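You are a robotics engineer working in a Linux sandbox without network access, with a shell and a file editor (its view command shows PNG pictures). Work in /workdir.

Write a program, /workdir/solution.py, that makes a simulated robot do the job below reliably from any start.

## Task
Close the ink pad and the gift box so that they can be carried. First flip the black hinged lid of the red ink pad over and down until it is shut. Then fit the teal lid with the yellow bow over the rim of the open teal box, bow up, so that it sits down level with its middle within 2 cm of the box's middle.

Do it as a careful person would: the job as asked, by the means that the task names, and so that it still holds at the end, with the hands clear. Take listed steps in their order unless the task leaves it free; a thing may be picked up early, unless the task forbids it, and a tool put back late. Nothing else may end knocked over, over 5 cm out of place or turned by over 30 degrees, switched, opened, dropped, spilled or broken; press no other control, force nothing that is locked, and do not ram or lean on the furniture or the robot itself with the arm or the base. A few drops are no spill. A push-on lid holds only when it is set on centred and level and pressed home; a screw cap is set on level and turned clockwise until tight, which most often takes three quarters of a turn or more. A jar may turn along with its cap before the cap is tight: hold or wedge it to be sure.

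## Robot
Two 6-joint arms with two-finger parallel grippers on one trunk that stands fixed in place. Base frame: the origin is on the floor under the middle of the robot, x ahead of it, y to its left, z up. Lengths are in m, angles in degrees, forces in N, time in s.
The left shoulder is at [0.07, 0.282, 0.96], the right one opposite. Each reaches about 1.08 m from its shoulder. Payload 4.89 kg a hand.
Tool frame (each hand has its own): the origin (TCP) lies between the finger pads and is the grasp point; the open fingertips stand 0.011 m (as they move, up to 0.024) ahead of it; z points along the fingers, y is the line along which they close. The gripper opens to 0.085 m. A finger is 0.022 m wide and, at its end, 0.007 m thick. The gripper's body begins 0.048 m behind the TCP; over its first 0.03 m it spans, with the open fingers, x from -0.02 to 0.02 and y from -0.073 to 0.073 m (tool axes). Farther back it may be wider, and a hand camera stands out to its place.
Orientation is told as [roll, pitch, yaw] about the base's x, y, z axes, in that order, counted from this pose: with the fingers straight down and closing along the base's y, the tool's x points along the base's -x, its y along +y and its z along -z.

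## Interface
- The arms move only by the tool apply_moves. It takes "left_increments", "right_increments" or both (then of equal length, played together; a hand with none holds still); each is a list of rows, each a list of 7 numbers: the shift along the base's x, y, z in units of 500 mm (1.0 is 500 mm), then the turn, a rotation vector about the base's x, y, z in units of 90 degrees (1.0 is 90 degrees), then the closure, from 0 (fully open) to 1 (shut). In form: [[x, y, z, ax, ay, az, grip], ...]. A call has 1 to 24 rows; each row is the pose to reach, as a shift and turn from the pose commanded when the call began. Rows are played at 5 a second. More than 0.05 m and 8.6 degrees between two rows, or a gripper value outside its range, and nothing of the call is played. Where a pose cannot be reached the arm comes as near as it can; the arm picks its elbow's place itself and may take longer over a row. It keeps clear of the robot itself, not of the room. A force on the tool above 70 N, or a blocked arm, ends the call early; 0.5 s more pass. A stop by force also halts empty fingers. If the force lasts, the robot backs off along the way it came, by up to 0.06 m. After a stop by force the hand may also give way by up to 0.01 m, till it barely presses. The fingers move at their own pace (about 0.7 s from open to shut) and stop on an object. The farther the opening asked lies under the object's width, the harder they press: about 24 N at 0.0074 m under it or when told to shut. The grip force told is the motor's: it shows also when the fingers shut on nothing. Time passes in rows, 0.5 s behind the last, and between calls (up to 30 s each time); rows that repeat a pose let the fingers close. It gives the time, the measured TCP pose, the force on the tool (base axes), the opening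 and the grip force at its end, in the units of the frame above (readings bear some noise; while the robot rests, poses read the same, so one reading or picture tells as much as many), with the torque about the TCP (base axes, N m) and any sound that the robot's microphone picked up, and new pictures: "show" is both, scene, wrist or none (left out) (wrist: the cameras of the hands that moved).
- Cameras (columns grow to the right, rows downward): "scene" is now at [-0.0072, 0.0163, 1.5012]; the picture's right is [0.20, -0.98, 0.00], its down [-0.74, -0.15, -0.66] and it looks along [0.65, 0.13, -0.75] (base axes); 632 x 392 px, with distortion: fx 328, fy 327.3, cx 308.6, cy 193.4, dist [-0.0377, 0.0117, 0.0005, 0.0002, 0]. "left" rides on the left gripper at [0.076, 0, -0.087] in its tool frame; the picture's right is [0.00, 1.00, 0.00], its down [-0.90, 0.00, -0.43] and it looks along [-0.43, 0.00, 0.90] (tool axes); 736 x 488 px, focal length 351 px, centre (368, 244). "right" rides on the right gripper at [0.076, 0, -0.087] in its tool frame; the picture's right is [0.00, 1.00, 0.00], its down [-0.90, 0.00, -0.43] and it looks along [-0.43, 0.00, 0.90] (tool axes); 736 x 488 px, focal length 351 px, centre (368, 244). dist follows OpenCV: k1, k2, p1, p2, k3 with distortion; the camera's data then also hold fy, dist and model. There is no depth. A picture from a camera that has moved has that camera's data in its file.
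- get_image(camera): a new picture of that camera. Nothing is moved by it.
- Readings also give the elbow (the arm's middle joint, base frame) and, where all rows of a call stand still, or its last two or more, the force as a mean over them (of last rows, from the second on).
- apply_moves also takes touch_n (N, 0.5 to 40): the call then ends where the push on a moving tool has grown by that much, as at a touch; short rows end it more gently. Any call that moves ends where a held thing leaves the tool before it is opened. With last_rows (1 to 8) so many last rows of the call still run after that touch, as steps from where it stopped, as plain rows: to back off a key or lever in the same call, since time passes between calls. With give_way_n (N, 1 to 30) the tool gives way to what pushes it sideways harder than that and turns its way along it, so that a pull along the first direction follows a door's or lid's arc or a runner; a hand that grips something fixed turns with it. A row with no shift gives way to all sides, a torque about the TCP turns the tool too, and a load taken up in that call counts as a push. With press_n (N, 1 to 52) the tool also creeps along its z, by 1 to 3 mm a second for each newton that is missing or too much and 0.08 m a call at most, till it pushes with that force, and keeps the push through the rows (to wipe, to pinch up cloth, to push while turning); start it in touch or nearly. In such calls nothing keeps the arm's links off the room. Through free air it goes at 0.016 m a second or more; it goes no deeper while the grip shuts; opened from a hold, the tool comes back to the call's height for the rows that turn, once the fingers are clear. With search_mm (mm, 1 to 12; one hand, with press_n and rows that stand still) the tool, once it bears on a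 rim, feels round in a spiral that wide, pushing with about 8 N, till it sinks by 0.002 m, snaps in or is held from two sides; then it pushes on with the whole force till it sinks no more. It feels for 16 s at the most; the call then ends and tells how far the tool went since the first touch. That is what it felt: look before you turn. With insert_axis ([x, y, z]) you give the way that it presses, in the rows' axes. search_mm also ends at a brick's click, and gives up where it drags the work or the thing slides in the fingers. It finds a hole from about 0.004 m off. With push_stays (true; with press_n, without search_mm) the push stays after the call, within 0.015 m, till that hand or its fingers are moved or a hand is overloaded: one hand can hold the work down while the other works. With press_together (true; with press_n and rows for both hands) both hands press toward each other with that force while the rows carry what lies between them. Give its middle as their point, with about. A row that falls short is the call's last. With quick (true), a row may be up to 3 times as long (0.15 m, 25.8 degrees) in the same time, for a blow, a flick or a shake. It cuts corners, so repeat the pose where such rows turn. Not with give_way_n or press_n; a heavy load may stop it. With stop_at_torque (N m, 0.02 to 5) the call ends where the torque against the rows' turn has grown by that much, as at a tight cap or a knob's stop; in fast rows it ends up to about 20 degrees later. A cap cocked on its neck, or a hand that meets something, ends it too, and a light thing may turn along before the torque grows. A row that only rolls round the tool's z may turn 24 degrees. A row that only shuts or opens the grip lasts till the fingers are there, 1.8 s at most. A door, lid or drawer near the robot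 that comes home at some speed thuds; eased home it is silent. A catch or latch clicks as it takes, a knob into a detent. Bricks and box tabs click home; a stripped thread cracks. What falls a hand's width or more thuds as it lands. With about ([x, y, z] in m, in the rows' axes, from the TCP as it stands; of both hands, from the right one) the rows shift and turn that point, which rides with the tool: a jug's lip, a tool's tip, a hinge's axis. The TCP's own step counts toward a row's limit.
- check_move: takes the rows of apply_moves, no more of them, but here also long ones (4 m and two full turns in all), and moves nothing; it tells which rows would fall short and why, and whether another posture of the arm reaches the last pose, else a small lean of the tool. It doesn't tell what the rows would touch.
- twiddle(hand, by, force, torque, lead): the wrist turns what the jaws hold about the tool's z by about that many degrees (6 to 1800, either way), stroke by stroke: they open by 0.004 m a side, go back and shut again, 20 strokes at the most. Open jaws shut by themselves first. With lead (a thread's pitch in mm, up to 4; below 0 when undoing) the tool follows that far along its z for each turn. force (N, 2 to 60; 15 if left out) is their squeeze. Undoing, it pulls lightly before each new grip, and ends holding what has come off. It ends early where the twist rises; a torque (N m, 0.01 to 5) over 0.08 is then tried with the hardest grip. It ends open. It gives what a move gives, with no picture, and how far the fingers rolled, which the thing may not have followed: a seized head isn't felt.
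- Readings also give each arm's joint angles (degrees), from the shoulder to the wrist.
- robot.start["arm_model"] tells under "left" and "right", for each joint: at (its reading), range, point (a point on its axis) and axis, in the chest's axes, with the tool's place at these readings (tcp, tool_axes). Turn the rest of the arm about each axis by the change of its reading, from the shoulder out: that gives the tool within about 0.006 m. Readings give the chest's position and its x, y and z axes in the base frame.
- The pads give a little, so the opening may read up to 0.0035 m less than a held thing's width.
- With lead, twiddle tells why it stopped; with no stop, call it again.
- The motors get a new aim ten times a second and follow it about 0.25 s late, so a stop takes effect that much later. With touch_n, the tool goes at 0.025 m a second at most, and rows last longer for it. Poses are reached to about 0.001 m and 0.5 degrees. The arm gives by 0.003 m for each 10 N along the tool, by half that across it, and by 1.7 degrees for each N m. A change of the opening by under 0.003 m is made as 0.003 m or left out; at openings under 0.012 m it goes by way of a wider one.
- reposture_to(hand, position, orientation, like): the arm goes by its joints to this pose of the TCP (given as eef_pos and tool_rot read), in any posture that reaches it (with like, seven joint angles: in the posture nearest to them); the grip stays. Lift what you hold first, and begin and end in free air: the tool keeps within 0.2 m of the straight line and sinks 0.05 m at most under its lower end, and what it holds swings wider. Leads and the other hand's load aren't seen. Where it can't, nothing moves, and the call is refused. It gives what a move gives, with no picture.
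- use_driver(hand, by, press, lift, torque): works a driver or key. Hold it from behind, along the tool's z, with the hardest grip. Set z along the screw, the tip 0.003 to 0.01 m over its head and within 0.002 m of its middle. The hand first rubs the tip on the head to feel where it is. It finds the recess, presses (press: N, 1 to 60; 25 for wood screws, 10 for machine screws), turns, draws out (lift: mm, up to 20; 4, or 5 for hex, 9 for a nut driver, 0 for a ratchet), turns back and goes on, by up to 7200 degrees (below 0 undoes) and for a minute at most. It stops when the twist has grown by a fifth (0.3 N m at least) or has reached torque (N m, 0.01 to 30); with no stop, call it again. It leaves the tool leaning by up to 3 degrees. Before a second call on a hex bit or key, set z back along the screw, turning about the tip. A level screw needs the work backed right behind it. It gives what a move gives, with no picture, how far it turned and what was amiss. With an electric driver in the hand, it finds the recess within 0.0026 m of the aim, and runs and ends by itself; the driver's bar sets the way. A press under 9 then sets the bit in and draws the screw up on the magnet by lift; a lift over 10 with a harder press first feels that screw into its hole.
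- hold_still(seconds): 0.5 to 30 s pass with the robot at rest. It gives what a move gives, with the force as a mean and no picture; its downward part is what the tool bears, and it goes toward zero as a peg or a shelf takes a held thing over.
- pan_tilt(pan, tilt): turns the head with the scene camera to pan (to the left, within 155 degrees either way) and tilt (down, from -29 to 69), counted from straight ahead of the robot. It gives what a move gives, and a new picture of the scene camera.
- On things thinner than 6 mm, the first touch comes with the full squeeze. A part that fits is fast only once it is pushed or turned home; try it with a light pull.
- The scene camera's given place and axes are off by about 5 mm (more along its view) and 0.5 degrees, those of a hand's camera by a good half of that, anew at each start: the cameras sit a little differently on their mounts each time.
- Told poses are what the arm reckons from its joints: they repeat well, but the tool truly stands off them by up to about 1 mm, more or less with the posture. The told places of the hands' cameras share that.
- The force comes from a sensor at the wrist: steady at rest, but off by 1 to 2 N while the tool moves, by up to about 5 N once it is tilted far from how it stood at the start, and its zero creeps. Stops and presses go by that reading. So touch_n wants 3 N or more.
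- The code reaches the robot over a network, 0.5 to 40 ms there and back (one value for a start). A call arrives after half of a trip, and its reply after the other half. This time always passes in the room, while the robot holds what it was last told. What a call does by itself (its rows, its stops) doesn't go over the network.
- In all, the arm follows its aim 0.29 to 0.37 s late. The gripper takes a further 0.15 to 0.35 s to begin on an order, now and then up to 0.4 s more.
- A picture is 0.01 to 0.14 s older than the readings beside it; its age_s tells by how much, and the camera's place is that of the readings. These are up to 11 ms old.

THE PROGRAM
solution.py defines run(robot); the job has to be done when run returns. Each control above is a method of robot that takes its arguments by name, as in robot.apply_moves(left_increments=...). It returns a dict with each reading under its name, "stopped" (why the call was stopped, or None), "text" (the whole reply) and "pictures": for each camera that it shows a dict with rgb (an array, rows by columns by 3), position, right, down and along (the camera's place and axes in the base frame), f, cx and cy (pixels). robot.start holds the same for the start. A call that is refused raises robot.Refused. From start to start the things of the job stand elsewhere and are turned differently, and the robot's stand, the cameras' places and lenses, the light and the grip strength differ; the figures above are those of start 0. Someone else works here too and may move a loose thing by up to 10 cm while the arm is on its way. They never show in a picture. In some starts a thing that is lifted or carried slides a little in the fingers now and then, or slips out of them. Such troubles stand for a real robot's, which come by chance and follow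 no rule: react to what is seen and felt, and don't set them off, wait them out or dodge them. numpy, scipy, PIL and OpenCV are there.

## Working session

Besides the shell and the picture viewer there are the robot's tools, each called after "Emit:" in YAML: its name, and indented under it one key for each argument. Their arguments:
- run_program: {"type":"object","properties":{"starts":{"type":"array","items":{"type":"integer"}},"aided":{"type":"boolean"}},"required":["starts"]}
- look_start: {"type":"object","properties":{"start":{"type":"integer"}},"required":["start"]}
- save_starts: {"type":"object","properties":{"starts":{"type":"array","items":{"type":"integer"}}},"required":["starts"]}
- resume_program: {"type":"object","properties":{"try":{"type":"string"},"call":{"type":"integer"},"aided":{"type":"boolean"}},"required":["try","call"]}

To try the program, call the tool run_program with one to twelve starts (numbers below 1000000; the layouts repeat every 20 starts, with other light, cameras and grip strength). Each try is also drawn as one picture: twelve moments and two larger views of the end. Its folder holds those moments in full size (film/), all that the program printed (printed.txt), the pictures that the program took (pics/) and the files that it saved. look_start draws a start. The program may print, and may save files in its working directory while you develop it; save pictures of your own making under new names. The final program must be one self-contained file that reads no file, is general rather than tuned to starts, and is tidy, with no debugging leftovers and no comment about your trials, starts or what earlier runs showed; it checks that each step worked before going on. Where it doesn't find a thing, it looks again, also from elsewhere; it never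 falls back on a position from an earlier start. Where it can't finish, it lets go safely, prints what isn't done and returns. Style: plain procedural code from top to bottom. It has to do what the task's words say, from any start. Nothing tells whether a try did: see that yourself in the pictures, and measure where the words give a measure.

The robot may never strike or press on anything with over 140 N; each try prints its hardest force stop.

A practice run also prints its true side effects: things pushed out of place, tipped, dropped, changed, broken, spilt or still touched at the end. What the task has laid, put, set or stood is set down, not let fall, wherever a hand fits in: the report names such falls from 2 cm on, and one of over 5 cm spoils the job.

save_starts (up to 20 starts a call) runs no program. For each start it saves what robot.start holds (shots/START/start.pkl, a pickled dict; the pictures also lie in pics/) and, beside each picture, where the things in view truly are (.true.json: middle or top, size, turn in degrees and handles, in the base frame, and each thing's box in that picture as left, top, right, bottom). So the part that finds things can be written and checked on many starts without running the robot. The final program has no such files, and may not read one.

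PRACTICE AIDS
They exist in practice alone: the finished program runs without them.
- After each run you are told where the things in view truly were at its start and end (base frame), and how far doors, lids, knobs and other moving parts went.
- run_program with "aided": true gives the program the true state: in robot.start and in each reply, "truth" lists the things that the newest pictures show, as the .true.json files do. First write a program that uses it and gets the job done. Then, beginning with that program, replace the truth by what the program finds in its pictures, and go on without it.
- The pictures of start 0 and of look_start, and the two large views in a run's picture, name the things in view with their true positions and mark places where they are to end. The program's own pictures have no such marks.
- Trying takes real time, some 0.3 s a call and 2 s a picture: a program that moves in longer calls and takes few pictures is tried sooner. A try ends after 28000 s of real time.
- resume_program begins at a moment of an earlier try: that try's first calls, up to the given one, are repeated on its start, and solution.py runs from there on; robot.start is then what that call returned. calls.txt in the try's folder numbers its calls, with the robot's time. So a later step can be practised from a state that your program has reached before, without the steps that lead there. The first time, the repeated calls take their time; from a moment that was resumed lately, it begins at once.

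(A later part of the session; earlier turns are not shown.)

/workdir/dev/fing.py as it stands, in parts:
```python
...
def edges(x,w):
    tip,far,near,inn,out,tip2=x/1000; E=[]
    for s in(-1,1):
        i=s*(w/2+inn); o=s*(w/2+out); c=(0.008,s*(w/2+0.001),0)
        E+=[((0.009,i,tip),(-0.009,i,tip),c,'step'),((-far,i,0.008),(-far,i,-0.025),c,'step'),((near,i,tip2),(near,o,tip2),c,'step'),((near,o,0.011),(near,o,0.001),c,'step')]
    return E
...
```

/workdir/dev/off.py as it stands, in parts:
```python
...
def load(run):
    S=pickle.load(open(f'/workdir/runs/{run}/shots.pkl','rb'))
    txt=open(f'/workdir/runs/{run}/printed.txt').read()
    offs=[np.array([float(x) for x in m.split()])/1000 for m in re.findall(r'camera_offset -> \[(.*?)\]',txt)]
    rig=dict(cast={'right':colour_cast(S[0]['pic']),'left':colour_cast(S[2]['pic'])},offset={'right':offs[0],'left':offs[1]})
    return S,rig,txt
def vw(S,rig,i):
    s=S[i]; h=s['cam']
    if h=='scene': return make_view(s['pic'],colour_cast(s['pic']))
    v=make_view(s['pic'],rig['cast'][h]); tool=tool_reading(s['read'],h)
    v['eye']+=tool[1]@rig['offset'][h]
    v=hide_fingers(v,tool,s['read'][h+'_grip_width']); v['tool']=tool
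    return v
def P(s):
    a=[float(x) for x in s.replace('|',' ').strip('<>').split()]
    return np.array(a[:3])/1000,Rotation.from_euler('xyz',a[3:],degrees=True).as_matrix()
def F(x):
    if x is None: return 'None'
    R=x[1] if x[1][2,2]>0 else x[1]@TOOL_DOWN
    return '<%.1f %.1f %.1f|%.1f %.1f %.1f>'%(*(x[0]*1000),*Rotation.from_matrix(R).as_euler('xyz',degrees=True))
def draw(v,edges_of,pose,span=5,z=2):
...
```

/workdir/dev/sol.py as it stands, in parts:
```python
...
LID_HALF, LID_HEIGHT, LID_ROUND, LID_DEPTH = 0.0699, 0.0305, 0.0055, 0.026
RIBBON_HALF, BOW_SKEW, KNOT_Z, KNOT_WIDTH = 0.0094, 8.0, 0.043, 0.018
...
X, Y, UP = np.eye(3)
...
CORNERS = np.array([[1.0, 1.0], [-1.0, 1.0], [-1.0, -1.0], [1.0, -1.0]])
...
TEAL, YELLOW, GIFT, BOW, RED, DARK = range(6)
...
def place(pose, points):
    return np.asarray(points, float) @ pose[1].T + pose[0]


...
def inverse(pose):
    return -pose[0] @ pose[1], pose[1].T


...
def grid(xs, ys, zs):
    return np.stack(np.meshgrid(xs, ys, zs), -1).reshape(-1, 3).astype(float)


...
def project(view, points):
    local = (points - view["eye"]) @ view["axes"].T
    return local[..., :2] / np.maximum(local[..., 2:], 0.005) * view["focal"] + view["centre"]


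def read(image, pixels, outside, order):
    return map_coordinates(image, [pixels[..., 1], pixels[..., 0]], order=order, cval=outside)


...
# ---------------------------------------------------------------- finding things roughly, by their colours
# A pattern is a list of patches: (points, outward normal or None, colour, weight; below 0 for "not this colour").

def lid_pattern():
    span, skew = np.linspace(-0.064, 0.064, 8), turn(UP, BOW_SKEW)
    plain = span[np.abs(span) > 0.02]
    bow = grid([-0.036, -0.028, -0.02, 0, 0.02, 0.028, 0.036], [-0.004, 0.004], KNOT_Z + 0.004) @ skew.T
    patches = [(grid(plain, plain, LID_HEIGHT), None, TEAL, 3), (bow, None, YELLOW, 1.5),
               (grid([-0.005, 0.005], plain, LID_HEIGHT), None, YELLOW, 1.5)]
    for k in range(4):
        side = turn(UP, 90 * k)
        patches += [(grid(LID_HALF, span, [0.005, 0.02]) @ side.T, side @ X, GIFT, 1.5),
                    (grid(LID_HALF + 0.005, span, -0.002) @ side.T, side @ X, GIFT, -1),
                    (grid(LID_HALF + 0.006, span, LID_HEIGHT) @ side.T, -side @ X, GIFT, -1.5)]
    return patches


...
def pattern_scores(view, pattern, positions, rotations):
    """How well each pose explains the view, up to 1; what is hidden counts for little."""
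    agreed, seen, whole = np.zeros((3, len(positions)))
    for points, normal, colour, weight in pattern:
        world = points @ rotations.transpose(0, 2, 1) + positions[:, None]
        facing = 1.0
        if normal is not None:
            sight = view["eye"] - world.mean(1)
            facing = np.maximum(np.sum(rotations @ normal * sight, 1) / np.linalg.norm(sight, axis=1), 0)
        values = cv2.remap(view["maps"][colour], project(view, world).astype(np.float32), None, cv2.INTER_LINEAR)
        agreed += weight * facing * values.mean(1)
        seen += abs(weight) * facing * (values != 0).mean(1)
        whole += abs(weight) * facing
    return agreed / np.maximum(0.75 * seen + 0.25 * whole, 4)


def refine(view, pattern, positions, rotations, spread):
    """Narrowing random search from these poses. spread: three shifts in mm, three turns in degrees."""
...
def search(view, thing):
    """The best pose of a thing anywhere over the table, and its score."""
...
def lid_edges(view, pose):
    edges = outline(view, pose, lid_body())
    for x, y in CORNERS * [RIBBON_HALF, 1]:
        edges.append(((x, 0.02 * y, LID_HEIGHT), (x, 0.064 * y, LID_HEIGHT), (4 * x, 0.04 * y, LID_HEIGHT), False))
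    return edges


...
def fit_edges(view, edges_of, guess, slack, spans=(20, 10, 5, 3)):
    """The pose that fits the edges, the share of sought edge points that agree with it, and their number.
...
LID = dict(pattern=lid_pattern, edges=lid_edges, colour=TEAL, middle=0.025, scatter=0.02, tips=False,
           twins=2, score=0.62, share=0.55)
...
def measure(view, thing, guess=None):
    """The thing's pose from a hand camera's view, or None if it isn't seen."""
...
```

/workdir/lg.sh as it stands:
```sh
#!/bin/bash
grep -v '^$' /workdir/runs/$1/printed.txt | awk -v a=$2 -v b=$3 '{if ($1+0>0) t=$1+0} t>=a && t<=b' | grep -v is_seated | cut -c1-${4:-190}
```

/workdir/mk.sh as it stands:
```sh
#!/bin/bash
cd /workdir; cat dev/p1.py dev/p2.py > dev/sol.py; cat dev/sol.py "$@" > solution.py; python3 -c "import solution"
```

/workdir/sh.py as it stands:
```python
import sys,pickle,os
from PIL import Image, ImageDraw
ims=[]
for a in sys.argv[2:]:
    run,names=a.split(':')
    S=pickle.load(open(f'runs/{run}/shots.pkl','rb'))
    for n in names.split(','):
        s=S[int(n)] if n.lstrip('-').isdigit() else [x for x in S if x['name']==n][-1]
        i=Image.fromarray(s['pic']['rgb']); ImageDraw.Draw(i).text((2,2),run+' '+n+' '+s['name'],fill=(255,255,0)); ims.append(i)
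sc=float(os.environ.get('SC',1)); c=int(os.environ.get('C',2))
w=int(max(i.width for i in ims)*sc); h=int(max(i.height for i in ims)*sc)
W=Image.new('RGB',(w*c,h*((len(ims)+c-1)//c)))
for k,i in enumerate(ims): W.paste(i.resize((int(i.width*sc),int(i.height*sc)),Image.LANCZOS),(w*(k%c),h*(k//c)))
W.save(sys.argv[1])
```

Emit:
run_program:
  starts: [265,285,200,201,202,207,208,209]
  aided: true

```text
start 265: the program ran to its end; ended at 133 s after 75 calls; force stops 0; side effects: none; picture: runs/020_start265/film.png
truly, at the start (base frame, m): ink pad lid middle [0.848, 0.19, 0.803], turned to 100.3 degrees (shut 0.0, open 180.0); box lid middle [0.769, -0.242, 0.786], turned -23.0 degrees; gift box middle [0.987, 0.15, 0.808], turned 82.0 degrees; ink pad middle [0.802, 0.19, 0.766], turned -90.0 degrees
truly, at the end (base frame, m): ink pad lid middle [0.8, 0.19, 0.773], turned to -0.0 degrees (shut 0.0, open 180.0); box lid middle [0.986, 0.148, 0.857], turned -7.0 degrees; gift box middle [0.987, 0.149, 0.808], turned 82.0 degrees
truly, parts that move: ink pad lid turns from 0 (shut) to 180 (open) degrees: 100.3 at the start, -0 to 100.3 on the way, -0 at the end; orange envelope end turns from 0 (shut) to 70 (open) degrees: -0.6 at the start, -0.6 to -0.6 on the way, -0.6 at the end; orange envelope end turns from 0 (shut) to 70 (open) degrees: 0.1 at the start, 0.1 to 0.1 on the way, 0.1 at the end; orange envelope flap turns from 0 (shut) to 178 (open) degrees: -0 at the start, -0 to -0 on the way, -0 at the end; green envelope end turns from 0 (shut) to 70 (open) degrees: 0.1 at the start, 0.1 to 0.1 on the way, 0.1 at the end; green envelope end turns from 0 (shut) to 70 (open) degrees: 0.1 at the start, 0.1 to 0.1 on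 the way, 0.1 at the end; green envelope end turns from 0 (shut) to 70 (open) degrees: -0.6 at the start, -0.6 to -0.6 on the way, -0.6 at the end; orange envelope end turns from 0 (shut) to 70 (open) degrees: -0.6 at the start, -0.6 to -0.6 on the way, -0.6 at the end

start 285: the program ran to its end; ended at 168 s after 96 calls; force stops 0; side effects: none; picture: runs/020_start285/film.png
truly, at the start (base frame, m): ink pad lid middle [0.848, 0.19, 0.803], turned to 100.3 degrees (shut 0.0, open 180.0); box lid middle [0.769, -0.242, 0.786], turned -23.0 degrees; gift box middle [0.987, 0.15, 0.808], turned 82.0 degrees; ink pad middle [0.802, 0.19, 0.766], turned -90.0 degrees
truly, at the end (base frame, m): ink pad lid middle [0.8, 0.19, 0.773], turned to -0.0 degrees (shut 0.0, open 180.0); box lid middle [0.986, 0.149, 0.857], turned -8.0 degrees; gift box middle [0.987, 0.148, 0.808], turned 82.0 degrees
truly, parts that move: ink pad lid turns from 0 (shut) to 180 (open) degrees: 100.3 at the start, -0 to 100.3 on the way, -0 at the end; orange envelope end turns from 0 (shut) to 70 (open) degrees: -0.6 at the start, -0.6 to -0.6 on the way, -0.6 at the end; orange envelope end turns from 0 (shut) to 70 (open) degrees: 0.1 at the start, 0.1 to 0.1 on the way, 0.1 at the end; orange envelope flap turns from 0 (shut) to 178 (open) degrees: -0 at the start, -0 to -0 on the way, -0 at the end; green envelope end turns from 0 (shut) to 70 (open) degrees: 0.1 at the start, 0.1 to 0.1 on the way, 0.1 at the end; green envelope end turns from 0 (shut) to 70 (open) degrees: 0.1 at the start, 0.1 to 0.1 on the way, 0.1 at the end; green envelope end turns from 0 (shut) to 70 (open) degrees: -0.6 at the start, -0.6 to -0.6 on the way, -0.6 at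 the end; orange envelope end turns from 0 (shut) to 70 (open) degrees: -0.6 at the start, -0.6 to -0.6 on the way, -0.6 at the end

start 200: the program ran to its end; ended at 193 s after 102 calls; force stops 0; side effects: gift box lid on the floor; gift box lid was dropped, not set down; picture: runs/020_start200/film.png
truly, at the start (base frame, m): ink pad lid middle [0.848, 0.19, 0.803], turned to 100.3 degrees (shut 0.0, open 180.0); box lid middle [0.746, -0.231, 0.786], turned 16.0 degrees; gift box middle [0.714, 0.018, 0.808], turned -162.0 degrees; ink pad middle [0.802, 0.19, 0.766], turned -90.0 degrees; craft glue bottle middle [0.928, 0.285, 0.772], turned -20.0 degrees; craft glue nozzle middle [0.943, 0.328, 0.772], turned -20.0 degrees
truly, at the end (base frame, m): ink pad lid middle [0.8, 0.19, 0.773], turned to -0.0 degrees (shut 0.0, open 180.0); box lid middle [0.386, 0.19, 0.027], turned 174.0 degrees; gift box middle [0.714, 0.018, 0.808], turned -162.0 degrees
truly, parts that move: ink pad lid turns from 0 (shut) to 180 (open) degrees: 100.3 at the start, -0 to 100.3 on the way, -0 at the end; orange envelope end turns from 0 (shut) to 70 (open) degrees: -0.6 at the start, -0.6 to -0.6 on the way, -0.6 at the end; orange envelope end turns from 0 (shut) to 70 (open) degrees: 0.1 at the start, 0.1 to 0.1 on the way, 0.1 at the end; orange envelope flap turns from 0 (shut) to 178 (open) degrees: -0 at the start, -0 to -0 on the way, -0 at the end; orange envelope end turns from 0 (shut) to 70 (open) degrees: -0.6 at the start, -0.6 to -0.6 on the way, -0.6 at the end; green envelope end turns from 0 (shut) to 70 (open) degrees: 0.1 at the start, 0.1 to 0.1 on the way, 0.1 at the end; green envelope end turns from 0 (shut) to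 70 (open) degrees: 0.1 at the start, 0.1 to 0.1 on the way, 0.1 at the end; green envelope end turns from 0 (shut) to 70 (open) degrees: -0.6 at the start, -0.6 to -0.6 on the way, -0.6 at the end

start 201: the program ran to its end; ended at 164 s after 96 calls; force stops 0; side effects: none; picture: runs/020_start201/film.png
truly, at the start (base frame, m): ink pad lid middle [0.848, 0.14, 0.803], turned to 100.3 degrees (shut 0.0, open 180.0); box lid middle [0.731, -0.306, 0.786], turned -79.0 degrees; gift box middle [0.736, -0.099, 0.808], turned -10.0 degrees; ink pad middle [0.802, 0.14, 0.766], turned -90.0 degrees; green envelope end middle [0.946, -0.279, 0.76], turned to 0.1 degrees (shut 0.0, open 70.0)
truly, at the end (base frame, m): ink pad lid middle [0.8, 0.14, 0.773], turned to -0.0 degrees (shut 0.0, open 180.0); box lid middle [0.735, -0.099, 0.857], turned -10.0 degrees; gift box middle [0.736, -0.099, 0.808], turned -10.0 degrees
truly, parts that move: ink pad lid turns from 0 (shut) to 180 (open) degrees: 100.3 at the start, -0 to 100.3 on the way, -0 at the end; green envelope end turns from 0 (shut) to 70 (open) degrees: 0.1 at the start, 0.1 to 0.1 on the way, 0.1 at the end; orange envelope flap turns from 0 (shut) to 178 (open) degrees: -0 at the start, -0 to -0 on the way, -0 at the end; orange envelope end turns from 0 (shut) to 70 (open) degrees: -0.6 at the start, -0.6 to -0.6 on the way, -0.6 at the end; orange envelope end turns from 0 (shut) to 70 (open) degrees: 0.1 at the start, 0.1 to 0.1 on the way, 0.1 at the end; orange envelope end turns from 0 (shut) to 70 (open) degrees: -0.6 at the start, -0.6 to -0.6 on the way, -0.6 at the end; green envelope end turns from 0 (shut) to 70 (open) degrees: 0.1 at the start,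 0.1 to 0.1 on the way, 0.1 at the end; green envelope end turns from 0 (shut) to 70 (open) degrees: -0.6 at the start, -0.6 to -0.6 on the way, -0.6 at the end

start 202: the program ran to its end; ended at 149 s after 80 calls; force stops 0; side effects: none; picture: runs/020_start202/film.png
truly, at the start (base frame, m): ink pad lid middle [0.898, 0.19, 0.803], turned to 100.3 degrees (shut 0.0, open 180.0); box lid middle [0.807, -0.192, 0.786], turned 56.0 degrees; gift box middle [0.797, 0.038, 0.808], turned -92.0 degrees
truly, at the end (base frame, m): ink pad lid middle [0.85, 0.19, 0.773], turned to -0.0 degrees (shut 0.0, open 180.0); box lid middle [0.908, 0.11, 0.828], turned 17.0 degrees; gift box middle [0.797, 0.038, 0.808], turned -92.0 degrees
truly, parts that move: ink pad lid turns from 0 (shut) to 180 (open) degrees: 100.3 at the start, -0 to 100.3 on the way, -0 at the end; orange envelope end turns from 0 (shut) to 70 (open) degrees: -0.6 at the start, -0.6 to -0.6 on the way, -0.6 at the end; orange envelope end turns from 0 (shut) to 70 (open) degrees: 0.1 at the start, 0.1 to 0.1 on the way, 0.1 at the end; orange envelope flap turns from 0 (shut) to 178 (open) degrees: -0 at the start, -0 to -0 on the way, -0 at the end; green envelope end turns from 0 (shut) to 70 (open) degrees: 0.1 at the start, 0.1 to 0.1 on the way, 0.1 at the end; orange envelope end turns from 0 (shut) to 70 (open) degrees: -0.6 at the start, -0.6 to -0.6 on the way, -0.6 at the end; green envelope end turns from 0 (shut) to 70 (open) degrees: 0.1 at the start, 0.1 to 0.1 on the way, 0.1 at the end; green envelope end turns from 0 (shut) to 70 (open) degrees: -0.6 at the start, -0.6 to -0.6 on the way, -0.6 at the end

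start 207: the program ran to its end; ended at 195 s after 103 calls; force stops 0; side effects: none; picture: runs/020_start207/film.png
truly, at the start (base frame, m): ink pad lid middle [0.898, 0.24, 0.803], turned to 100.3 degrees (shut 0.0, open 180.0); box lid middle [0.789, -0.217, 0.786], turned 158.0 degrees; gift box middle [0.847, 0.009, 0.808], turned 140.0 degrees; ink pad middle [0.852, 0.24, 0.766], turned -90.0 degrees
truly, at the end (base frame, m): ink pad lid middle [0.85, 0.24, 0.773], turned to -0.0 degrees (shut 0.0, open 180.0); box lid middle [0.846, 0.008, 0.857], turned -130.0 degrees; gift box middle [0.847, 0.008, 0.808], turned 140.0 degrees
truly, parts that move: ink pad lid turns from 0 (shut) to 180 (open) degrees: 100.3 at the start, -0 to 100.3 on the way, -0 at the end; orange envelope end turns from 0 (shut) to 70 (open) degrees: -0.6 at the start, -0.6 to -0.6 on the way, -0.6 at the end; orange envelope end turns from 0 (shut) to 70 (open) degrees: 0.1 at the start, 0.1 to 0.1 on the way, 0.1 at the end; orange envelope end turns from 0 (shut) to 70 (open) degrees: -0.6 at the start, -0.6 to -0.6 on the way, -0.6 at the end; orange envelope flap turns from 0 (shut) to 178 (open) degrees: -0 at the start, -0 to -0 on the way, -0 at the end; green envelope end turns from 0 (shut) to 70 (open) degrees: 0.1 at the start, 0.1 to 0.1 on the way, 0.1 at the end; green envelope end turns from 0 (shut) to 70 (open) degrees: -0.6 at the start, -0.6 to -0.6 on the way, -0.6 at the end; green envelope end turns from 0 (shut) to 70 (open) degrees: 0.1 at the start, 0.1 to 0.1 on the way, 0.1 at the end

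start 208: the program ran to its end; ended at 337 s after 166 calls; force stops 0; side effects: none; picture: runs/020_start208/film.png
truly, at the start (base frame, m): ink pad lid middle [0.898, 0.19, 0.803], turned to 100.3 degrees (shut 0.0, open 180.0); box lid middle [0.755, -0.166, 0.786], turned -95.0 degrees; gift box middle [0.788, 0.03, 0.808], turned 172.0 degrees; ink pad middle [0.852, 0.19, 0.766], turned -90.0 degrees
truly, at the end (base frame, m): ink pad lid middle [0.85, 0.19, 0.773], turned to -0.0 degrees (shut 0.0, open 180.0); box lid middle [0.906, 0.039, 0.828], turned -175.0 degrees; gift box middle [0.788, 0.03, 0.808], turned 172.0 degrees
truly, parts that move: ink pad lid turns from 0 (shut) to 180 (open) degrees: 100.3 at the start, -0 to 100.3 on the way, -0 at the end; orange envelope end turns from 0 (shut) to 70 (open) degrees: -0.6 at the start, -0.6 to -0.6 on the way, -0.6 at the end; orange envelope end turns from 0 (shut) to 70 (open) degrees: 0.1 at the start, 0.1 to 0.1 on the way, 0.1 at the end; orange envelope end turns from 0 (shut) to 70 (open) degrees: -0.6 at the start, -0.6 to -0.6 on the way, -0.6 at the end; orange envelope flap turns from 0 (shut) to 178 (open) degrees: -0 at the start, -0 to -0 on the way, -0 at the end; green envelope end turns from 0 (shut) to 70 (open) degrees: 0.1 at the start, 0.1 to 0.1 on the way, 0.1 at the end; green envelope end turns from 0 (shut) to 70 (open) degrees: 0.1 at the start, 0.1 to 0.1 on the way, 0.1 at the end; green envelope end turns from 0 (shut) to 70 (open) degrees: -0.6 at the start, -0.6 to -0.6 on the way, -0.6 at the end

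start 209: the program ran to its end; ended at 182 s after 98 calls; force stops 0; side effects: none; picture: runs/020_start209/film.png
truly, at the start (base frame, m): ink pad lid middle [0.848, 0.24, 0.803], turned to 100.3 degrees (shut 0.0, open 180.0); box lid middle [0.697, -0.231, 0.786], turned 97.0 degrees; gift box middle [0.792, 0.051, 0.808], turned 56.0 degrees; ink pad middle [0.802, 0.24, 0.766], turned -90.0 degrees; craft glue nozzle middle [0.944, 0.378, 0.772], turned -20.0 degrees; craft glue bottle middle [0.928, 0.335, 0.772], turned -20.0 degrees; quilled triangle middle [0.971, 0.543, 0.762], turned -90.0 degrees; orange envelope end middle [1.001, 0.474, 0.76], turned to 0.1 degrees (shut 0.0, open 70.0); gift envelope middle [1.0, 0.4, 0.76], turned -91.0 degrees
truly, at the end (base frame, m): ink pad lid middle [0.8, 0.24, 0.773], turned to -0.0 degrees (shut 0.0, open 180.0); box lid middle [0.792, 0.05, 0.857], turned 147.0 degrees; gift box middle [0.792, 0.051, 0.808], turned 57.0 degrees
truly, parts that move: ink pad lid turns from 0 (shut) to 180 (open) degrees: 100.3 at the start, -0 to 100.3 on the way, -0 at the end; orange envelope end turns from 0 (shut) to 70 (open) degrees: 0.1 at the start, -0.6 to 0.1 on the way, -0.6 at the end; orange envelope end turns from 0 (shut) to 70 (open) degrees: -0.6 at the start, -0.6 to -0.6 on the way, -0.6 at the end; orange envelope end turns from 0 (shut) to 70 (open) degrees: 0.1 at the start, 0.1 to 0.1 on the way, 0.1 at the end; orange envelope flap turns from 0 (shut) to 178 (open) degrees: -0 at the start, -0 to -0 on the way, -0 at the end; green envelope end turns from 0 (shut) to 70 (open) degrees: 0.1 at the start, 0.1 to 0.1 on the way, 0.1 at the end; green envelope end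 turns from 0 (shut) to 70 (open) degrees: -0.6 at the start, -0.6 to -0.6 on the way, -0.6 at the end; green envelope end turns from 0 (shut) to 70 (open) degrees: 0.1 at the start, 0.1 to 0.1 on the way, 0.1 at the end
```

```bash
cd /workdir; N=900 python3 ev.py 020
```

```text
020_start200 Not done 
   67.8:DROPr=0.029 84.9:box lid->([0.798, -0.078, 0.828], 33.0, 45) 
   108.6:DROPr=0.033 125.3:box lid->([0.386, 0.19, 0.027], 174.0, 160)
020_start201 Done: th 
   66.2:DROPr=0.001 82.1:box lid->([0.744, -0.1, 0.869], -10.0, 12) 
   104.4:DROPr=0.009 120.3:box lid->([0.759, -0.08, 0.878], -14.0, 19) 153.1:touch
020_start202 Not done 64.3:SLIPOUT[0.8047, -0.1964, 0.9442] 64.3:box lid->([0.817, -0.154, 0.786], 55.0, 0) 64.3:lid_in_hand -> (None 
   108.2:DROPr=0.027 125.2:box lid->([0.908, 0.11, 0.828], 17.0, 45)
020_start207 Done: th 59.5:box lid->([0.874, -0.206, 0.786], 151.0, 0) 
   77.9:DROPr=0.024 95.2:box lid->([0.855, 0.048, 0.876], -129.0, 20) 
   122.8:DROPr=0.012 140.0:box lid->([0.827, 0.001, 0.88], 140.0, 18)
020_start208 Not done 
   70.6:DROPr=0.009 87.8:box lid->([0.796, 0.01, 0.879], 175.0, 18) 
   117.7:DROPr=0.039 135.1:box lid->([0.894, 0.07, 0.841], 156.0, 41) 172.2:lid_in_hand -> (None 177.2:takeFAIL 216.4:lid_in_hand -> (None 221.6:takeFAIL 261.2:lid_in_hand -> (None 266.4:takeFAIL 305.9:lid_in_hand -> (None 311.0:takeFAIL 322.3:box lid->([0.906, 0.039, 0.828], -175.0, 45)
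020_start209 Done: th 
   71.0:DROPr=0.009 87.9:box lid->([0.811, 0.064, 0.879], -123.0, 18) 
   112.5:DROPr=0.034 129.4:box lid->([0.806, 0.19, 0.838], -97.0, 37)
020_start265 Done: th 66.9:touch 66.9:set_lid_aside 104.7:slide[13.  0. -3.  4. 20.  1.] 121.9:touch
020_start285 Done: th 60.1:SLIPOUT[0.7659, -0.2193, 0.9501] 60.1:box lid->([0.817, -0.21, 0.786], -11.0, 0) 60.1:lid_in_hand -> (None 60.1:set_lid_aside 99.4:SLIPOUT[0.8068, -0.2087, 0.8951] 99.4:lid_in_hand -> (None 156.4:touch
```

```bash
cd /workdir && ./lg.sh 020_start208 130 180 170; echo; ./lg.sh 020_start202 120 180 170; echo;  ./lg.sh 020_start285 55 112 170
```

```text
135.1 pic 24 right  TRUE box lid ([0.894, 0.07, 0.841], 156.0, 41)
135.1 search LID -> (<873.3 172.1 760.0|0.0 0.0 -121.8>,0.344) 
135.1 search . -> (<911.3 117.6 756.1|-16.0 30.5 -27.8>,0.643) 
135.1 measure LID -> None 
138.3 pic 25 right 
138.3 search LID -> (<1001.2 94.4 760.0|0.0 0.0 117.2>,0.465) 
138.3 search . -> (<851.4 -11.4 839.6|-18.0 -53.0 -133.2>,0.57) 
138.3 measure LID -> None 
142.0 pic 26 right 
142.0 search LID -> (<963.8 111.6 760.0|0.0 0.0 13.2>,0.189) 
142.0 search . -> (<894.4 86.0 775.3|11.8 -43.9 176.1>,0.453) 
142.0 measure LID -> None 
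144.7 pic 27 right 
144.7 search LID -> (<915.9 85.5 760.0|0.0 0.0 84.7>,0.321) 
144.7 search . -> (<886.4 69.6 801.4|25.7 -31.5 155.7>,0.817) 
144.7 measure LID -> None ((0.547,64))
154.3 pic 28 left 
154.3 search LID -> (<918.1 47.4 760.0|0.0 0.0 -179.1>,0.428) 
154.3 search . -> (<878.8 63.1 811.3|-27.7 31.1 -26.3>,0.981) 
154.3 measure LID -> <877.9 62.8 815.6|-26.1 33.1 -24.1> ((0.872,86))
159.3 plan_grip -> (left,50,<877.9 62.8 815.6|-26.1 33.1 -24.1>,<788.4 28.3 760.0|-0.5 -0.6 -8.4>) 
164.4 pic 29 left 
164.4 measure LID -> <876.9 63.5 819.0|-25.6 33.6 -24.0> ((0.858,106),(0.868,106))
164.4 plan_grip -> (left,50,<876.9 63.5 819.0|-25.6 33.6 -24.0>,<788.4 28.3 760.0|-0.5 -0.6 -8.4>) 
167.7 pic 30 left 
167.7 measure LID -> <877.1 63.7 818.8|-25.8 33.9 -24.2> ((0.896,144),(0.896,144))
167.7 close_in_on_lid left -> (<877.1 63.7 818.8|-25.8 33.9 -24.2>,50) 
172.2 pic 31 left  TRUE box lid ([0.894, 0.069, 0.841], 157.0, 42)
172.2 search LID -> (<823.3 207.6 760.0|0.0 0.0 -85.5>,0.241) 
172.2 search . -> (<896.6 70.7 873.5|34.3 -7.1 -98.3>,0.411) 
172.2 measure LID -> None 
172.2 lid_in_hand -> (None,.) 
177.2 take_lid -> None 

125.2 pic 25 right  TRUE box lid ([0.908, 0.11, 0.828], 17.0, 45)
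125.2 search LID -> (<896.9 170.8 760.0|0.0 0.0 -109.9>,0.289) 
125.2 search . -> (<905.4 127.5 757.4|-15.0 -43.5 -126.9>,0.573) 
125.2 measure LID -> None 
128.3 pic 26 right 
128.3 search LID -> (<967.1 240.6 760.0|0.0 0.0 3.8>,0.301) 
128.3 search . -> (<943.4 221.5 758.2|34.5 5.3 73.6>,0.509) 
128.3 measure LID -> None 
132.1 pic 27 right 
132.1 search LID -> (<950.0 186.2 760.0|0.0 0.0 -158.8>,0.233) 
132.1 search . -> (<918.7 151.1 768.6|39.5 11.9 85.7>,0.529) 
132.1 measure LID -> None 
134.8 pic 28 right 
134.8 search LID -> (<957.0 128.7 760.0|0.0 0.0 1.6>,0.107) 
134.8 search . -> (<901.3 120.6 759.6|6.6 49.6 25.1>,0.513) 
134.8 measure LID -> None 
144.3 pic 29 left 
144.3 search LID -> (<926.4 101.5 760.0|0.0 0.0 16.5>,0.386) 
144.3 search . -> (<895.9 100.2 792.6|1.6 -41.8 -164.0>,0.894) 
144.3 measure LID -> <894.4 101.8 797.1|1.4 -43.4 -163.8> ((0.68,75))
149.2 plan_grip -> None 
149.2 plan_grip -> None 
No hand can get at the lid's bow.
Not done: the ink pad is shut, but the lid is not on the gift box.

 55.2 pic 13 right 
 55.2 measure LID -> <769.1 -242.9 760.2|0.1 0.1 -22.5> ((0.876,161),(0.876,161))
 55.2 lid_in_hand -> (<11.0 -0.3 57.0|2.0 15.0 8.3>,.) 
 55.2 take_lid -> <11.0 -0.3 57.0|2.0 15.0 8.3> 
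 57.5 pic 14 right  TRUE box lid ([0.771, -0.242, 0.907], -22.0, 3)
 57.5 measure LID -> <772.3 -242.8 881.5|1.0 -2.6 -22.3> ((0.898,157),(0.898,157))
 57.5 lid_in_hand -> (<9.2 0.5 62.4|1.1 12.3 7.9>,.) 
 60.1 STOP stopped in row 4 (right hand): the held thing left the tool; the commanded pose is now the measured one [([0.7659, -0.2193, 0.9501], 0.0)]
 60.1 pic 15 right  TRUE box lid ([0.817, -0.21, 0.786], -11.0, 0)
 60.1 lid_in_hand -> (None,.) 
 60.1 set_lid_aside -> None 
The lid is not on the box yet; looking again.
 74.1 pic 16 right 
 74.1 search LID -> (<818.6 -211.2 760.0|0.0 0.0 168.6>,1) 
 74.1 measure LID -> <815.8 -210.3 762.7|0.2 0.1 168.7> ((0.931,87))
 79.4 pic 17 scene 
 79.4 search BOX -> (<978.1 151.4 760.0|0.0 0.0 -3.9>,0.908) 
 79.4 plan_grip -> (left,35,<815.8 -210.3 762.7|-0.2 -0.1 -11.3>,<978.1 151.4 760.0|0.0 0.0 -3.9>) 
 84.5 pic 18 left 
 84.5 measure BOX -> <989.6 150.6 760.0|-0.1 -0.2 -7.7> ((0.986,72),(0.986,72))
 86.1 pic 19 left 
 86.1 measure BOX -> <988.7 150.0 760.2|-0.4 -0.3 -7.9> ((0.981,106),(0.981,106))
 86.1 survey_box -> <988.7 150.0 760.2|-0.4 -0.3 -7.9> 
 90.4 pic 20 left 
 90.4 measure LID -> <820.2 -209.1 758.6|0.4 -0.6 -11.3> ((0.921,101),(0.921,101))
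 90.4 plan_grip -> (left,40,<820.2 -209.1 758.6|0.0 0.0 -11.3>,<988.7 150.0 760.2|-0.4 -0.3 -7.9>) 
 93.5 pic 21 left 
 93.5 measure LID -> <819.1 -209.8 759.6|0.4 -0.2 -11.2> ((0.894,151),(0.894,151))
 93.5 close_in_on_lid left -> (<819.1 -209.8 759.6|0.4 -0.2 -11.2>,40) 
 97.8 pic 22 left 
 97.8 measure LID -> <819.0 -209.4 759.6|0.1 -0.9 -11.4> ((0.838,185),(0.827,185))
 97.8 lid_in_hand -> (<27.7 0.4 52.0|6.6 38.7 10.5>,.) 
 97.8 take_lid -> <27.7 0.4 52.0|6.6 38.7 10.5> 
 99.4 STOP stopped in row 5 (left hand): the held thing left the tool; the commanded pose is now the measured one [([0.8068, -0.2087, 0.8951], 0.0)]
 99.4 pic 23 left  TRUE box lid ([0.816, -0.209, 0.786], -10.0, 0)
 99.4 lid_in_hand -> (None,.) 
The lid is not on the box yet; looking again.
```

```bash
cd /workdir && SC=0.7 C=3 python3 sh.py /tmp/a.png "020_start208:29,30,31" "020_start202:29" "020_start285:22" "020_start209:-8"; python3 - <<'E'
import pickle
S=pickle.load(open('/workdir/runs/020_start208/shots.pkl','rb'))
r=S[31]['read']; print({k:r[k] for k in r if k.startswith('left')})
E
grep -h "left the tool\|take_lid -> <" runs/00[5-9]*/printed.txt runs/01[59]*/printed.txt | grep -B1 "left the tool" | cut -c1-200
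```

```text
{'left_eef_pos': [0.9013, 0.0778, 0.8704], 'left_tool_rot': [-16.6, -10.7, 0.8], 'left_force': [0.4, 0.9, 1.1], 'left_mean force': [0.3, 0.76, 0.85], 'left_ft_torque': [-0.06, 0.03, 0.01], 'left_grip_width': 0.0176, 'left_grip_force': 39.6, 'left_joint angles': [9.8, 57.7, 0.0, 48.9, 120.3, 75.6, 10.8], 'left_elbow': [0.4131, 0.3521, 1.187], "left joints allow a turn about the tool's z of": [180.0, -160.0]}
 62.7 take_lid -> <11.3 -1.5 57.2|2.2 15.0 8.4>
 67.5 STOP stopped in row 5 (right hand): the held thing left the tool; the commanded pose is now the measured one [([0.8019, -0.1016, 0.9457], 0.0)]
--
 64.5 take_lid -> <18.4 0.5 56.1|3.6 24.5 8.6>
 66.8 STOP stopped in row 7 (right hand): the held thing left the tool; the commanded pose is now the measured one [([0.8432, -0.1438, 0.9449], 0.0)]
--
 76.4 take_lid -> <11.4 -0.4 57.1|2.0 14.6 8.0>
 78.8 STOP stopped in row 7 (right hand): the held thing left the tool; the commanded pose is now the measured one [([0.8146, -0.1769, 0.945], 0.0)]
```

View /tmp/a.png

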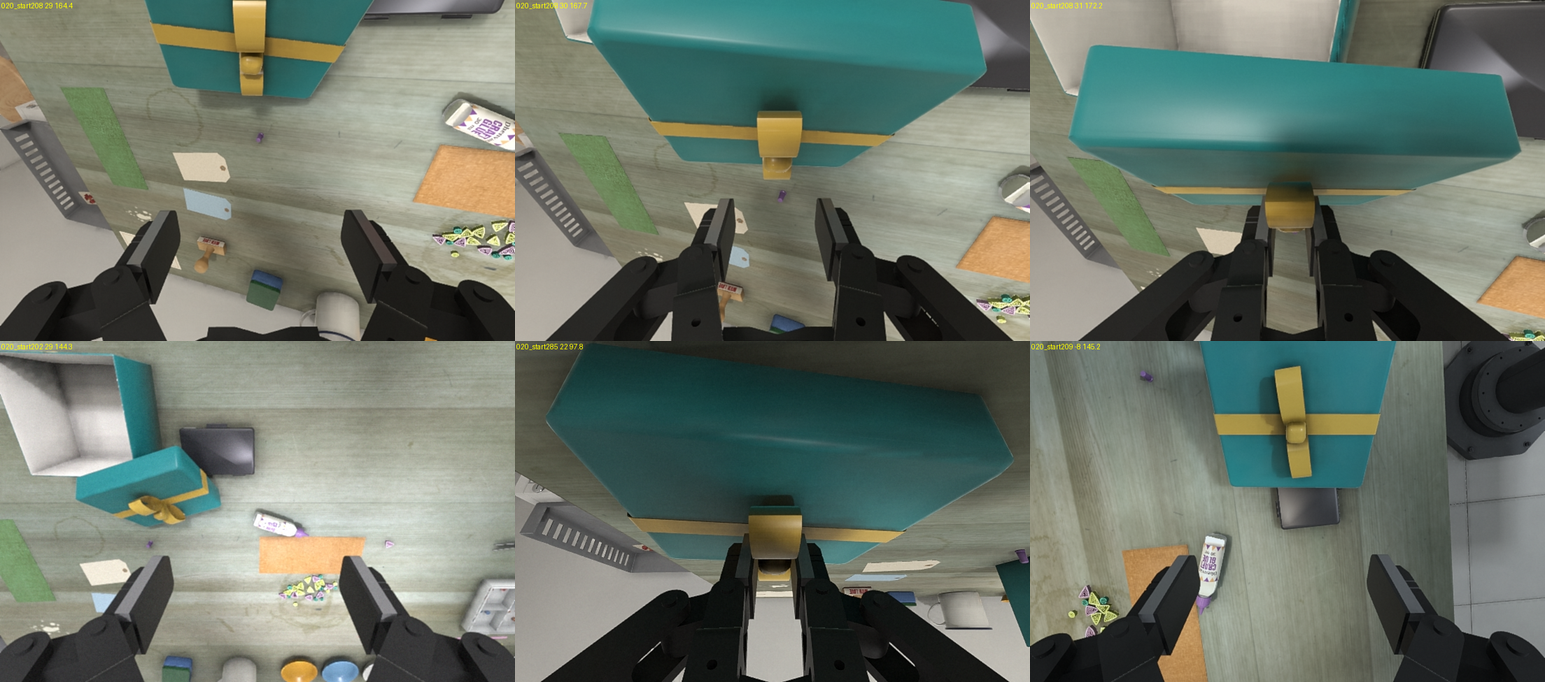

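```bash
cd /workdir && cat dev/off.py && cat > /tmp/t.py <<'E'
import sys; sys.path.insert(0,'/workdir/dev')
from off import *
import inspect
print(inspect.signature(load),inspect.signature(vw))
E
python3 /tmp/t.py; grep -n "pic [0-9]* left\|lid_in_hand\|close_in" runs/020_start208/printed.txt | tail -40 | cut -c1-150 | grep -B2 "lid_in_hand"
```

```text
import sys,pickle,re
sys.path.insert(0,'/workdir/dev')
from sol import *
import sol
from PIL import Image
def load(run):
    S=pickle.load(open(f'/workdir/runs/{run}/shots.pkl','rb'))
    txt=open(f'/workdir/runs/{run}/printed.txt').read()
    offs=[np.array([float(x) for x in m.split()])/1000 for m in re.findall(r'camera_offset -> \[(.*?)\]',txt)]
    rig=dict(cast={'right':colour_cast(S[0]['pic']),'left':colour_cast(S[2]['pic'])},offset={'right':offs[0],'left':offs[1]})
    return S,rig,txt
def vw(S,rig,i):
    s=S[i]; h=s['cam']
    if h=='scene': return make_view(s['pic'],colour_cast(s['pic']))
    v=make_view(s['pic'],rig['cast'][h]); tool=tool_reading(s['read'],h)
    v['eye']+=tool[1]@rig['offset'][h]
    v=hide_fingers(v,tool,s['read'][h+'_grip_width']); v['tool']=tool
    return v
def P(s):
    a=[float(x) for x in s.replace('|',' ').strip('<>').split()]
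    return np.array(a[:3])/1000,Rotation.from_euler('xyz',a[3:],degrees=True).as_matrix()
def F(x):
    if x is None: return 'None'
    R=x[1] if x[1][2,2]>0 else x[1]@TOOL_DOWN
    return '<%.1f %.1f %.1f|%.1f %.1f %.1f>'%(*(x[0]*1000),*Rotation.from_matrix(R).as_euler('xyz',degrees=True))
def draw(v,edges_of,pose,span=5,z=2):
    im=cv2.resize(np.uint8(np.clip(v['rgb']*(1-0.3*v['hidden'][...,None]),0,1)*255),None,fx=z,fy=z,interpolation=cv2.INTER_CUBIC)
    E=edges_of(v,pose)
    for a,b,_,_ in E:
        p=(project(v,place(pose,[a,b]))+.5)*z-.5
        cv2.line(im,tuple(np.int32(p[0]*16)),tuple(np.int32(p[1]*16)),(255,0,0),1,cv2.LINE_AA,4)
    pts,n,t,sought=find_edge_points(v,E,pose,span)
    for q in t: cv2.circle(im,tuple(np.int32(((q+.5)*z-.5)*16)),24,(255,255,0),-1,cv2.LINE_AA,4)
    return im
(run) (S, rig, i)
19: 34.8 pic 8 left  TRUE ink pad lid ([0.85, 0.19, 0.773], -0.0, None)
38: 59.1 close_in_on_lid right -> (<756.2 -166.5 759.8|-0.0 0.3 84.9>,15) 
42: 63.8 lid_in_hand -> (<11.3 -1.2 57.6|2.1 15.2 8.0>,.) 
46: 66.1 lid_in_hand -> (<11.4 -1.3 58.2|2.2 15.1 8.0>,.) 
69:108.5 close_in_on_lid right -> (<790.9 16.3 854.5|13.5 12.1 -4.8>,15) 
73:113.1 lid_in_hand -> (<11.0 0.0 57.4|2.3 14.8 8.2>,.) 
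77:114.9 lid_in_hand -> (<11.2 0.0 57.3|2.3 14.8 8.3>,.) 
--
108:167.7 close_in_on_lid left -> (<877.1 63.7 818.8|-25.8 33.9 -24.2>,50) 
110:172.2 pic 31 left  TRUE box lid ([0.894, 0.069, 0.841], 157.0, 42)
114:172.2 lid_in_hand -> (None,.) 
--
140:212.0 close_in_on_lid left -> (<876.5 63.0 818.8|-25.1 34.6 -23.1>,50) 
142:216.4 pic 38 left  TRUE box lid ([0.894, 0.068, 0.841], 158.0, 42)
146:216.4 lid_in_hand -> (None,.) 
--
172:256.8 close_in_on_lid left -> (<876.2 62.0 818.6|-24.4 35.4 -22.0>,50) 
174:261.2 pic 45 left  TRUE box lid ([0.893, 0.067, 0.841], 159.0, 42)
178:261.2 lid_in_hand -> (None,.) 
--
204:301.4 close_in_on_lid left -> (<875.5 61.1 818.5|-23.5 36.2 -20.4>,50) 
206:305.9 pic 52 left  TRUE box lid ([0.893, 0.066, 0.841], 161.0, 42)
210:305.9 lid_in_hand -> (None,.) 
```

```bash
cd /workdir && cat > /tmp/t.py <<'E'
import sys; sys.path.insert(0,'/workdir/dev')
from off import *
S,rig,txt=load('020_start208')
ims=[]
for i,g in ((31,'877.1 63.7 818.8|-25.8 33.9 -24.2'),(38,'876.5 63.0 818.8|-25.1 34.6 -23.1'),(52,'875.5 61.1 818.5|-23.5 36.2 -20.4')):
    v=vw(S,rig,i); g=P(g)
    p,s=refine(v,lid_pattern(),g[0][None],g[1][None],[8,8,4,4,4,5]); print(F(p),s,pattern_scores(v,lid_pattern(),g[0][None],g[1][None]))
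    for patch in lid_pattern():
        pts=place(g,patch[0]); print(patch[2],patch[3],round(read(v['maps'][patch[2]],project(v,pts),0,1).mean(),2),end=' | ')
    print()
    for st in (p,g):
        f=fit_edges(v,lid_edges,st,[8,8,6,4,4,4]); print('  ',F(f[0]),f[1:])
    ims.append(draw(v,lid_edges,f[0],z=1))
Image.fromarray(np.hstack(ims[:2])).save('/tmp/a.png')
E
python3 /tmp/t.py
```

```text
<876.3 62.6 819.8|-26.6 32.3 -23.7> 0.46161390997637924 [0.32433198]
0 3 -0.41 | 1 1.5 1.0 | 1 1.5 -0.5 | 2 1.5 -0.44 | 2 -1 0.0 | 2 -1.5 -0.25 | 2 1.5 -0.25 | 2 -1 0.0 | 2 -1.5 -1.0 | 2 1.5 1.0 | 2 -1 -1.0 | 2 -1.5 0.5 | 2 1.5 0.88 | 2 -1 0.75 | 2 -1.5 -1.0 | 
   <876.8 63.3 819.0|-25.9 33.6 -22.9> (np.float64(0.907103825136612), 183)
   <876.8 63.3 819.0|-26.0 33.6 -22.9> (np.float64(0.907103825136612), 183)
<875.3 60.5 820.7|-26.4 32.9 -23.1> 0.44866132849753876 [0.27213461]
0 3 -0.5 | 1 1.5 1.0 | 1 1.5 -0.67 | 2 1.5 -0.53 | 2 -1 0.0 | 2 -1.5 -0.25 | 2 1.5 -0.25 | 2 -1 0.25 | 2 -1.5 -1.0 | 2 1.5 1.0 | 2 -1 -1.0 | 2 -1.5 0.56 | 2 1.5 0.75 | 2 -1 0.75 | 2 -1.5 -1.0 | 
   <876.6 61.7 819.0|-25.2 34.4 -21.8> (np.float64(0.9116022099447514), 181)
   <876.6 61.7 819.0|-25.2 34.4 -21.8> (np.float64(0.9116022099447514), 181)
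<876.7 57.8 818.1|-25.2 36.6 -21.4> 0.44233144984769734 [0.21329783]
0 3 -0.5 | 1 1.5 0.57 | 1 1.5 -0.5 | 2 1.5 -0.35 | 2 -1 -0.19 | 2 -1.5 -0.25 | 2 1.5 -0.25 | 2 -1 0.0 | 2 -1.5 -1.0 | 2 1.5 1.0 | 2 -1 -0.75 | 2 -1.5 0.64 | 2 1.5 0.71 | 2 -1 0.75 | 2 -1.5 -1.0 | 
   <875.6 60.0 819.0|-23.7 36.0 -19.1> (np.float64(0.8852459016393442), 183)
   <875.6 60.0 819.0|-23.7 36.0 -19.0> (np.float64(0.9016393442622951), 183)
```

View /tmp/a.png

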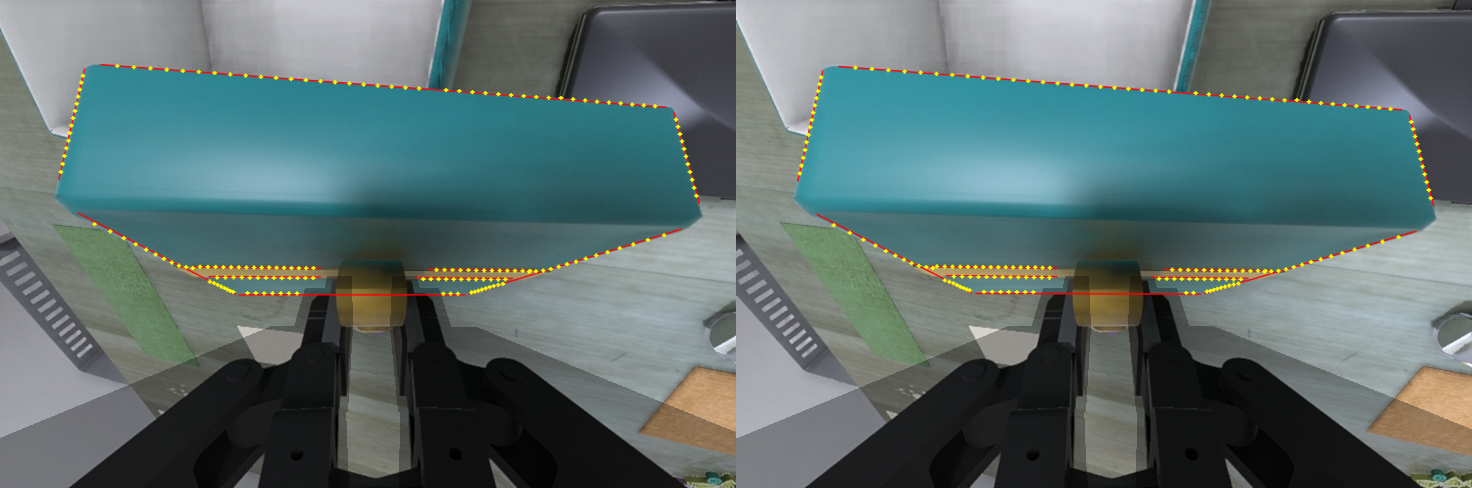

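```bash
cd /workdir && cp dev/sol.py dev/sol_v3.py && cp dev/p1.py dev/p1_v3.py && cp dev/p2.py dev/p2_v3.py && python3 - <<'E'
s=open('dev/p1.py').read()
s=s.replace("""    patches = [(grid(plain, plain, LID_HEIGHT), None, TEAL, 3), (bow, None, YELLOW, 1.5),
               (grid([-0.005, 0.005], plain, LID_HEIGHT), None, YELLOW, 1.5)]""","""    patches = [(grid(plain, plain, LID_HEIGHT), 1.5 * UP, TEAL, 3), (bow, None, YELLOW, 1.5),
               (grid([-0.005, 0.005], plain, LID_HEIGHT), 1.5 * UP, YELLOW, 1.5)]""")
s=s.replace("facing = np.maximum(np.sum(rotations @ normal * sight, 1) / np.linalg.norm(sight, axis=1), 0)","facing = np.clip(np.sum(rotations @ normal * sight, 1) / np.linalg.norm(sight, axis=1), 0, 1)")
s=s.replace("""    for x, y in CORNERS * [RIBBON_HALF, 1]:
        edges.append(((x, 0.02 * y, LID_HEIGHT), (x, 0.064 * y, LID_HEIGHT), (4 * x, 0.04 * y, LID_HEIGHT), False))
""","""    if place(inverse(pose), view["eye"])[2] > LID_HEIGHT + 0.015:
        edges += [((x, 0.02 * y, LID_HEIGHT), (x, 0.064 * y, LID_HEIGHT), (4 * x, 0.04 * y, LID_HEIGHT), False)
                  for x, y in CORNERS * [RIBBON_HALF, 1]]
""")
s=s.replace("""weight; below 0 for "not this colour").
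""","""weight; below 0 for "not this colour").
# A patch counts less the more slantwise it is seen; with a longer normal it keeps its weight for longer.
""")
open('dev/p1.py','w').write(s)
E
./mk.sh dev/shim.py; nproc; cat > dev/t4.py <<'E'
import os; os.environ['OMP_NUM_THREADS']=os.environ['OPENBLAS_NUM_THREADS']='1'
import sys,glob; sys.path.insert(0,'/workdir/dev')
from off import *
import sol_v3 as old
from multiprocessing import Pool
cv2.setNumThreads(1)
def job(run):
    try: S,rig,txt=load(run)
    except Exception as e: return []
    out=[]; L=[l for l in txt.split('\n') if l.strip()]; T=None
    for k,l in enumerate(L[:-1]):
        m=re.match(r'\s*[\d.]+ pic (\d+) (\w+)',l)
        if not m: continue
        i=int(m.group(1)); t=[t for t in S[i]['truth'] or [] if t['name']=='box lid']; T=t[0] if t else None
        if 'search LID' not in L[k+1] and 'search lid_pattern' not in L[k+1]: continue
        v=vw(S,rig,i); r=[]
        for M in (old,sol):
            if m.group(2)=='scene':
                p,s=M.search(v,M.LID); p=p if s>M.LID['score'] else None
            else: p,s=M.measure(v,M.LID),0
            e=None if p is None else 9 if T is None else np.linalg.norm(place(p,0.026*UP)-T['centre'])
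            r+=['none' if e is None else 'ok' if e<0.03 else 'WRONG',round(s,2)]
        out.append((run,i,m.group(2),T and T.get('tilt'),*r))
    return out
if __name__=='__main__':
    runs=[d.split('/')[-1] for p in sys.argv[1:] for d in sorted(glob.glob(f'/workdir/runs/{p}*'))]
    R=sum(Pool(os.cpu_count()).map(job,runs,1),[])
    import collections
    print(collections.Counter((r[2]=='scene',r[4],r[6]) for r in R))
    for r in R:
        if r[4]!=r[6] or 'WRONG' in r: print(r)
    print('scene min',sorted((r[5],r[7]) for r in R if r[2]=='scene' and r[4]=='ok')[:6])
E
time timeout 560 python3 dev/t4.py 014 015 019 020
```

```text
2
Counter({(False, 'none', 'none'): 62, (False, 'ok', 'ok'): 41, (True, 'ok', 'ok'): 40, (False, 'none', 'ok'): 7, (False, 'ok', 'none'): 2, (False, 'WRONG', 'WRONG'): 2})
('020_start201', 23, 'right', 19, 'none', 0, 'ok', 0)
('020_start202', 28, 'right', 45, 'none', 0, 'ok', 0)
('020_start207', 20, 'right', 20, 'ok', 0, 'none', 0)
('020_start208', 26, 'right', 41, 'none', 0, 'ok', 0)
('020_start208', 27, 'right', 41, 'ok', 0, 'none', 0)
('020_start208', 34, 'right', 41, 'none', 0, 'ok', 0)
('020_start208', 41, 'right', 42, 'none', 0, 'ok', 0)
('020_start208', 48, 'right', 42, 'none', 0, 'ok', 0)
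('020_start208', 55, 'right', 45, 'none', 0, 'ok', 0)
('020_start209', 18, 'right', 18, 'WRONG', 0, 'WRONG', 0)
('020_start209', 25, 'right', 37, 'WRONG', 0, 'WRONG', 0)
scene min [(np.float64(0.77), np.float64(0.77)), (np.float64(0.8), np.float64(0.8)), (np.float64(0.82), np.float64(0.81)), (np.float64(0.82), np.float64(0.82)), (np.float64(0.82), np.float64(0.82)), (np.float64(0.82), np.float64(0.82))]
real	1m40.440s
user	2m43.602s
sys	0m4.192s
```

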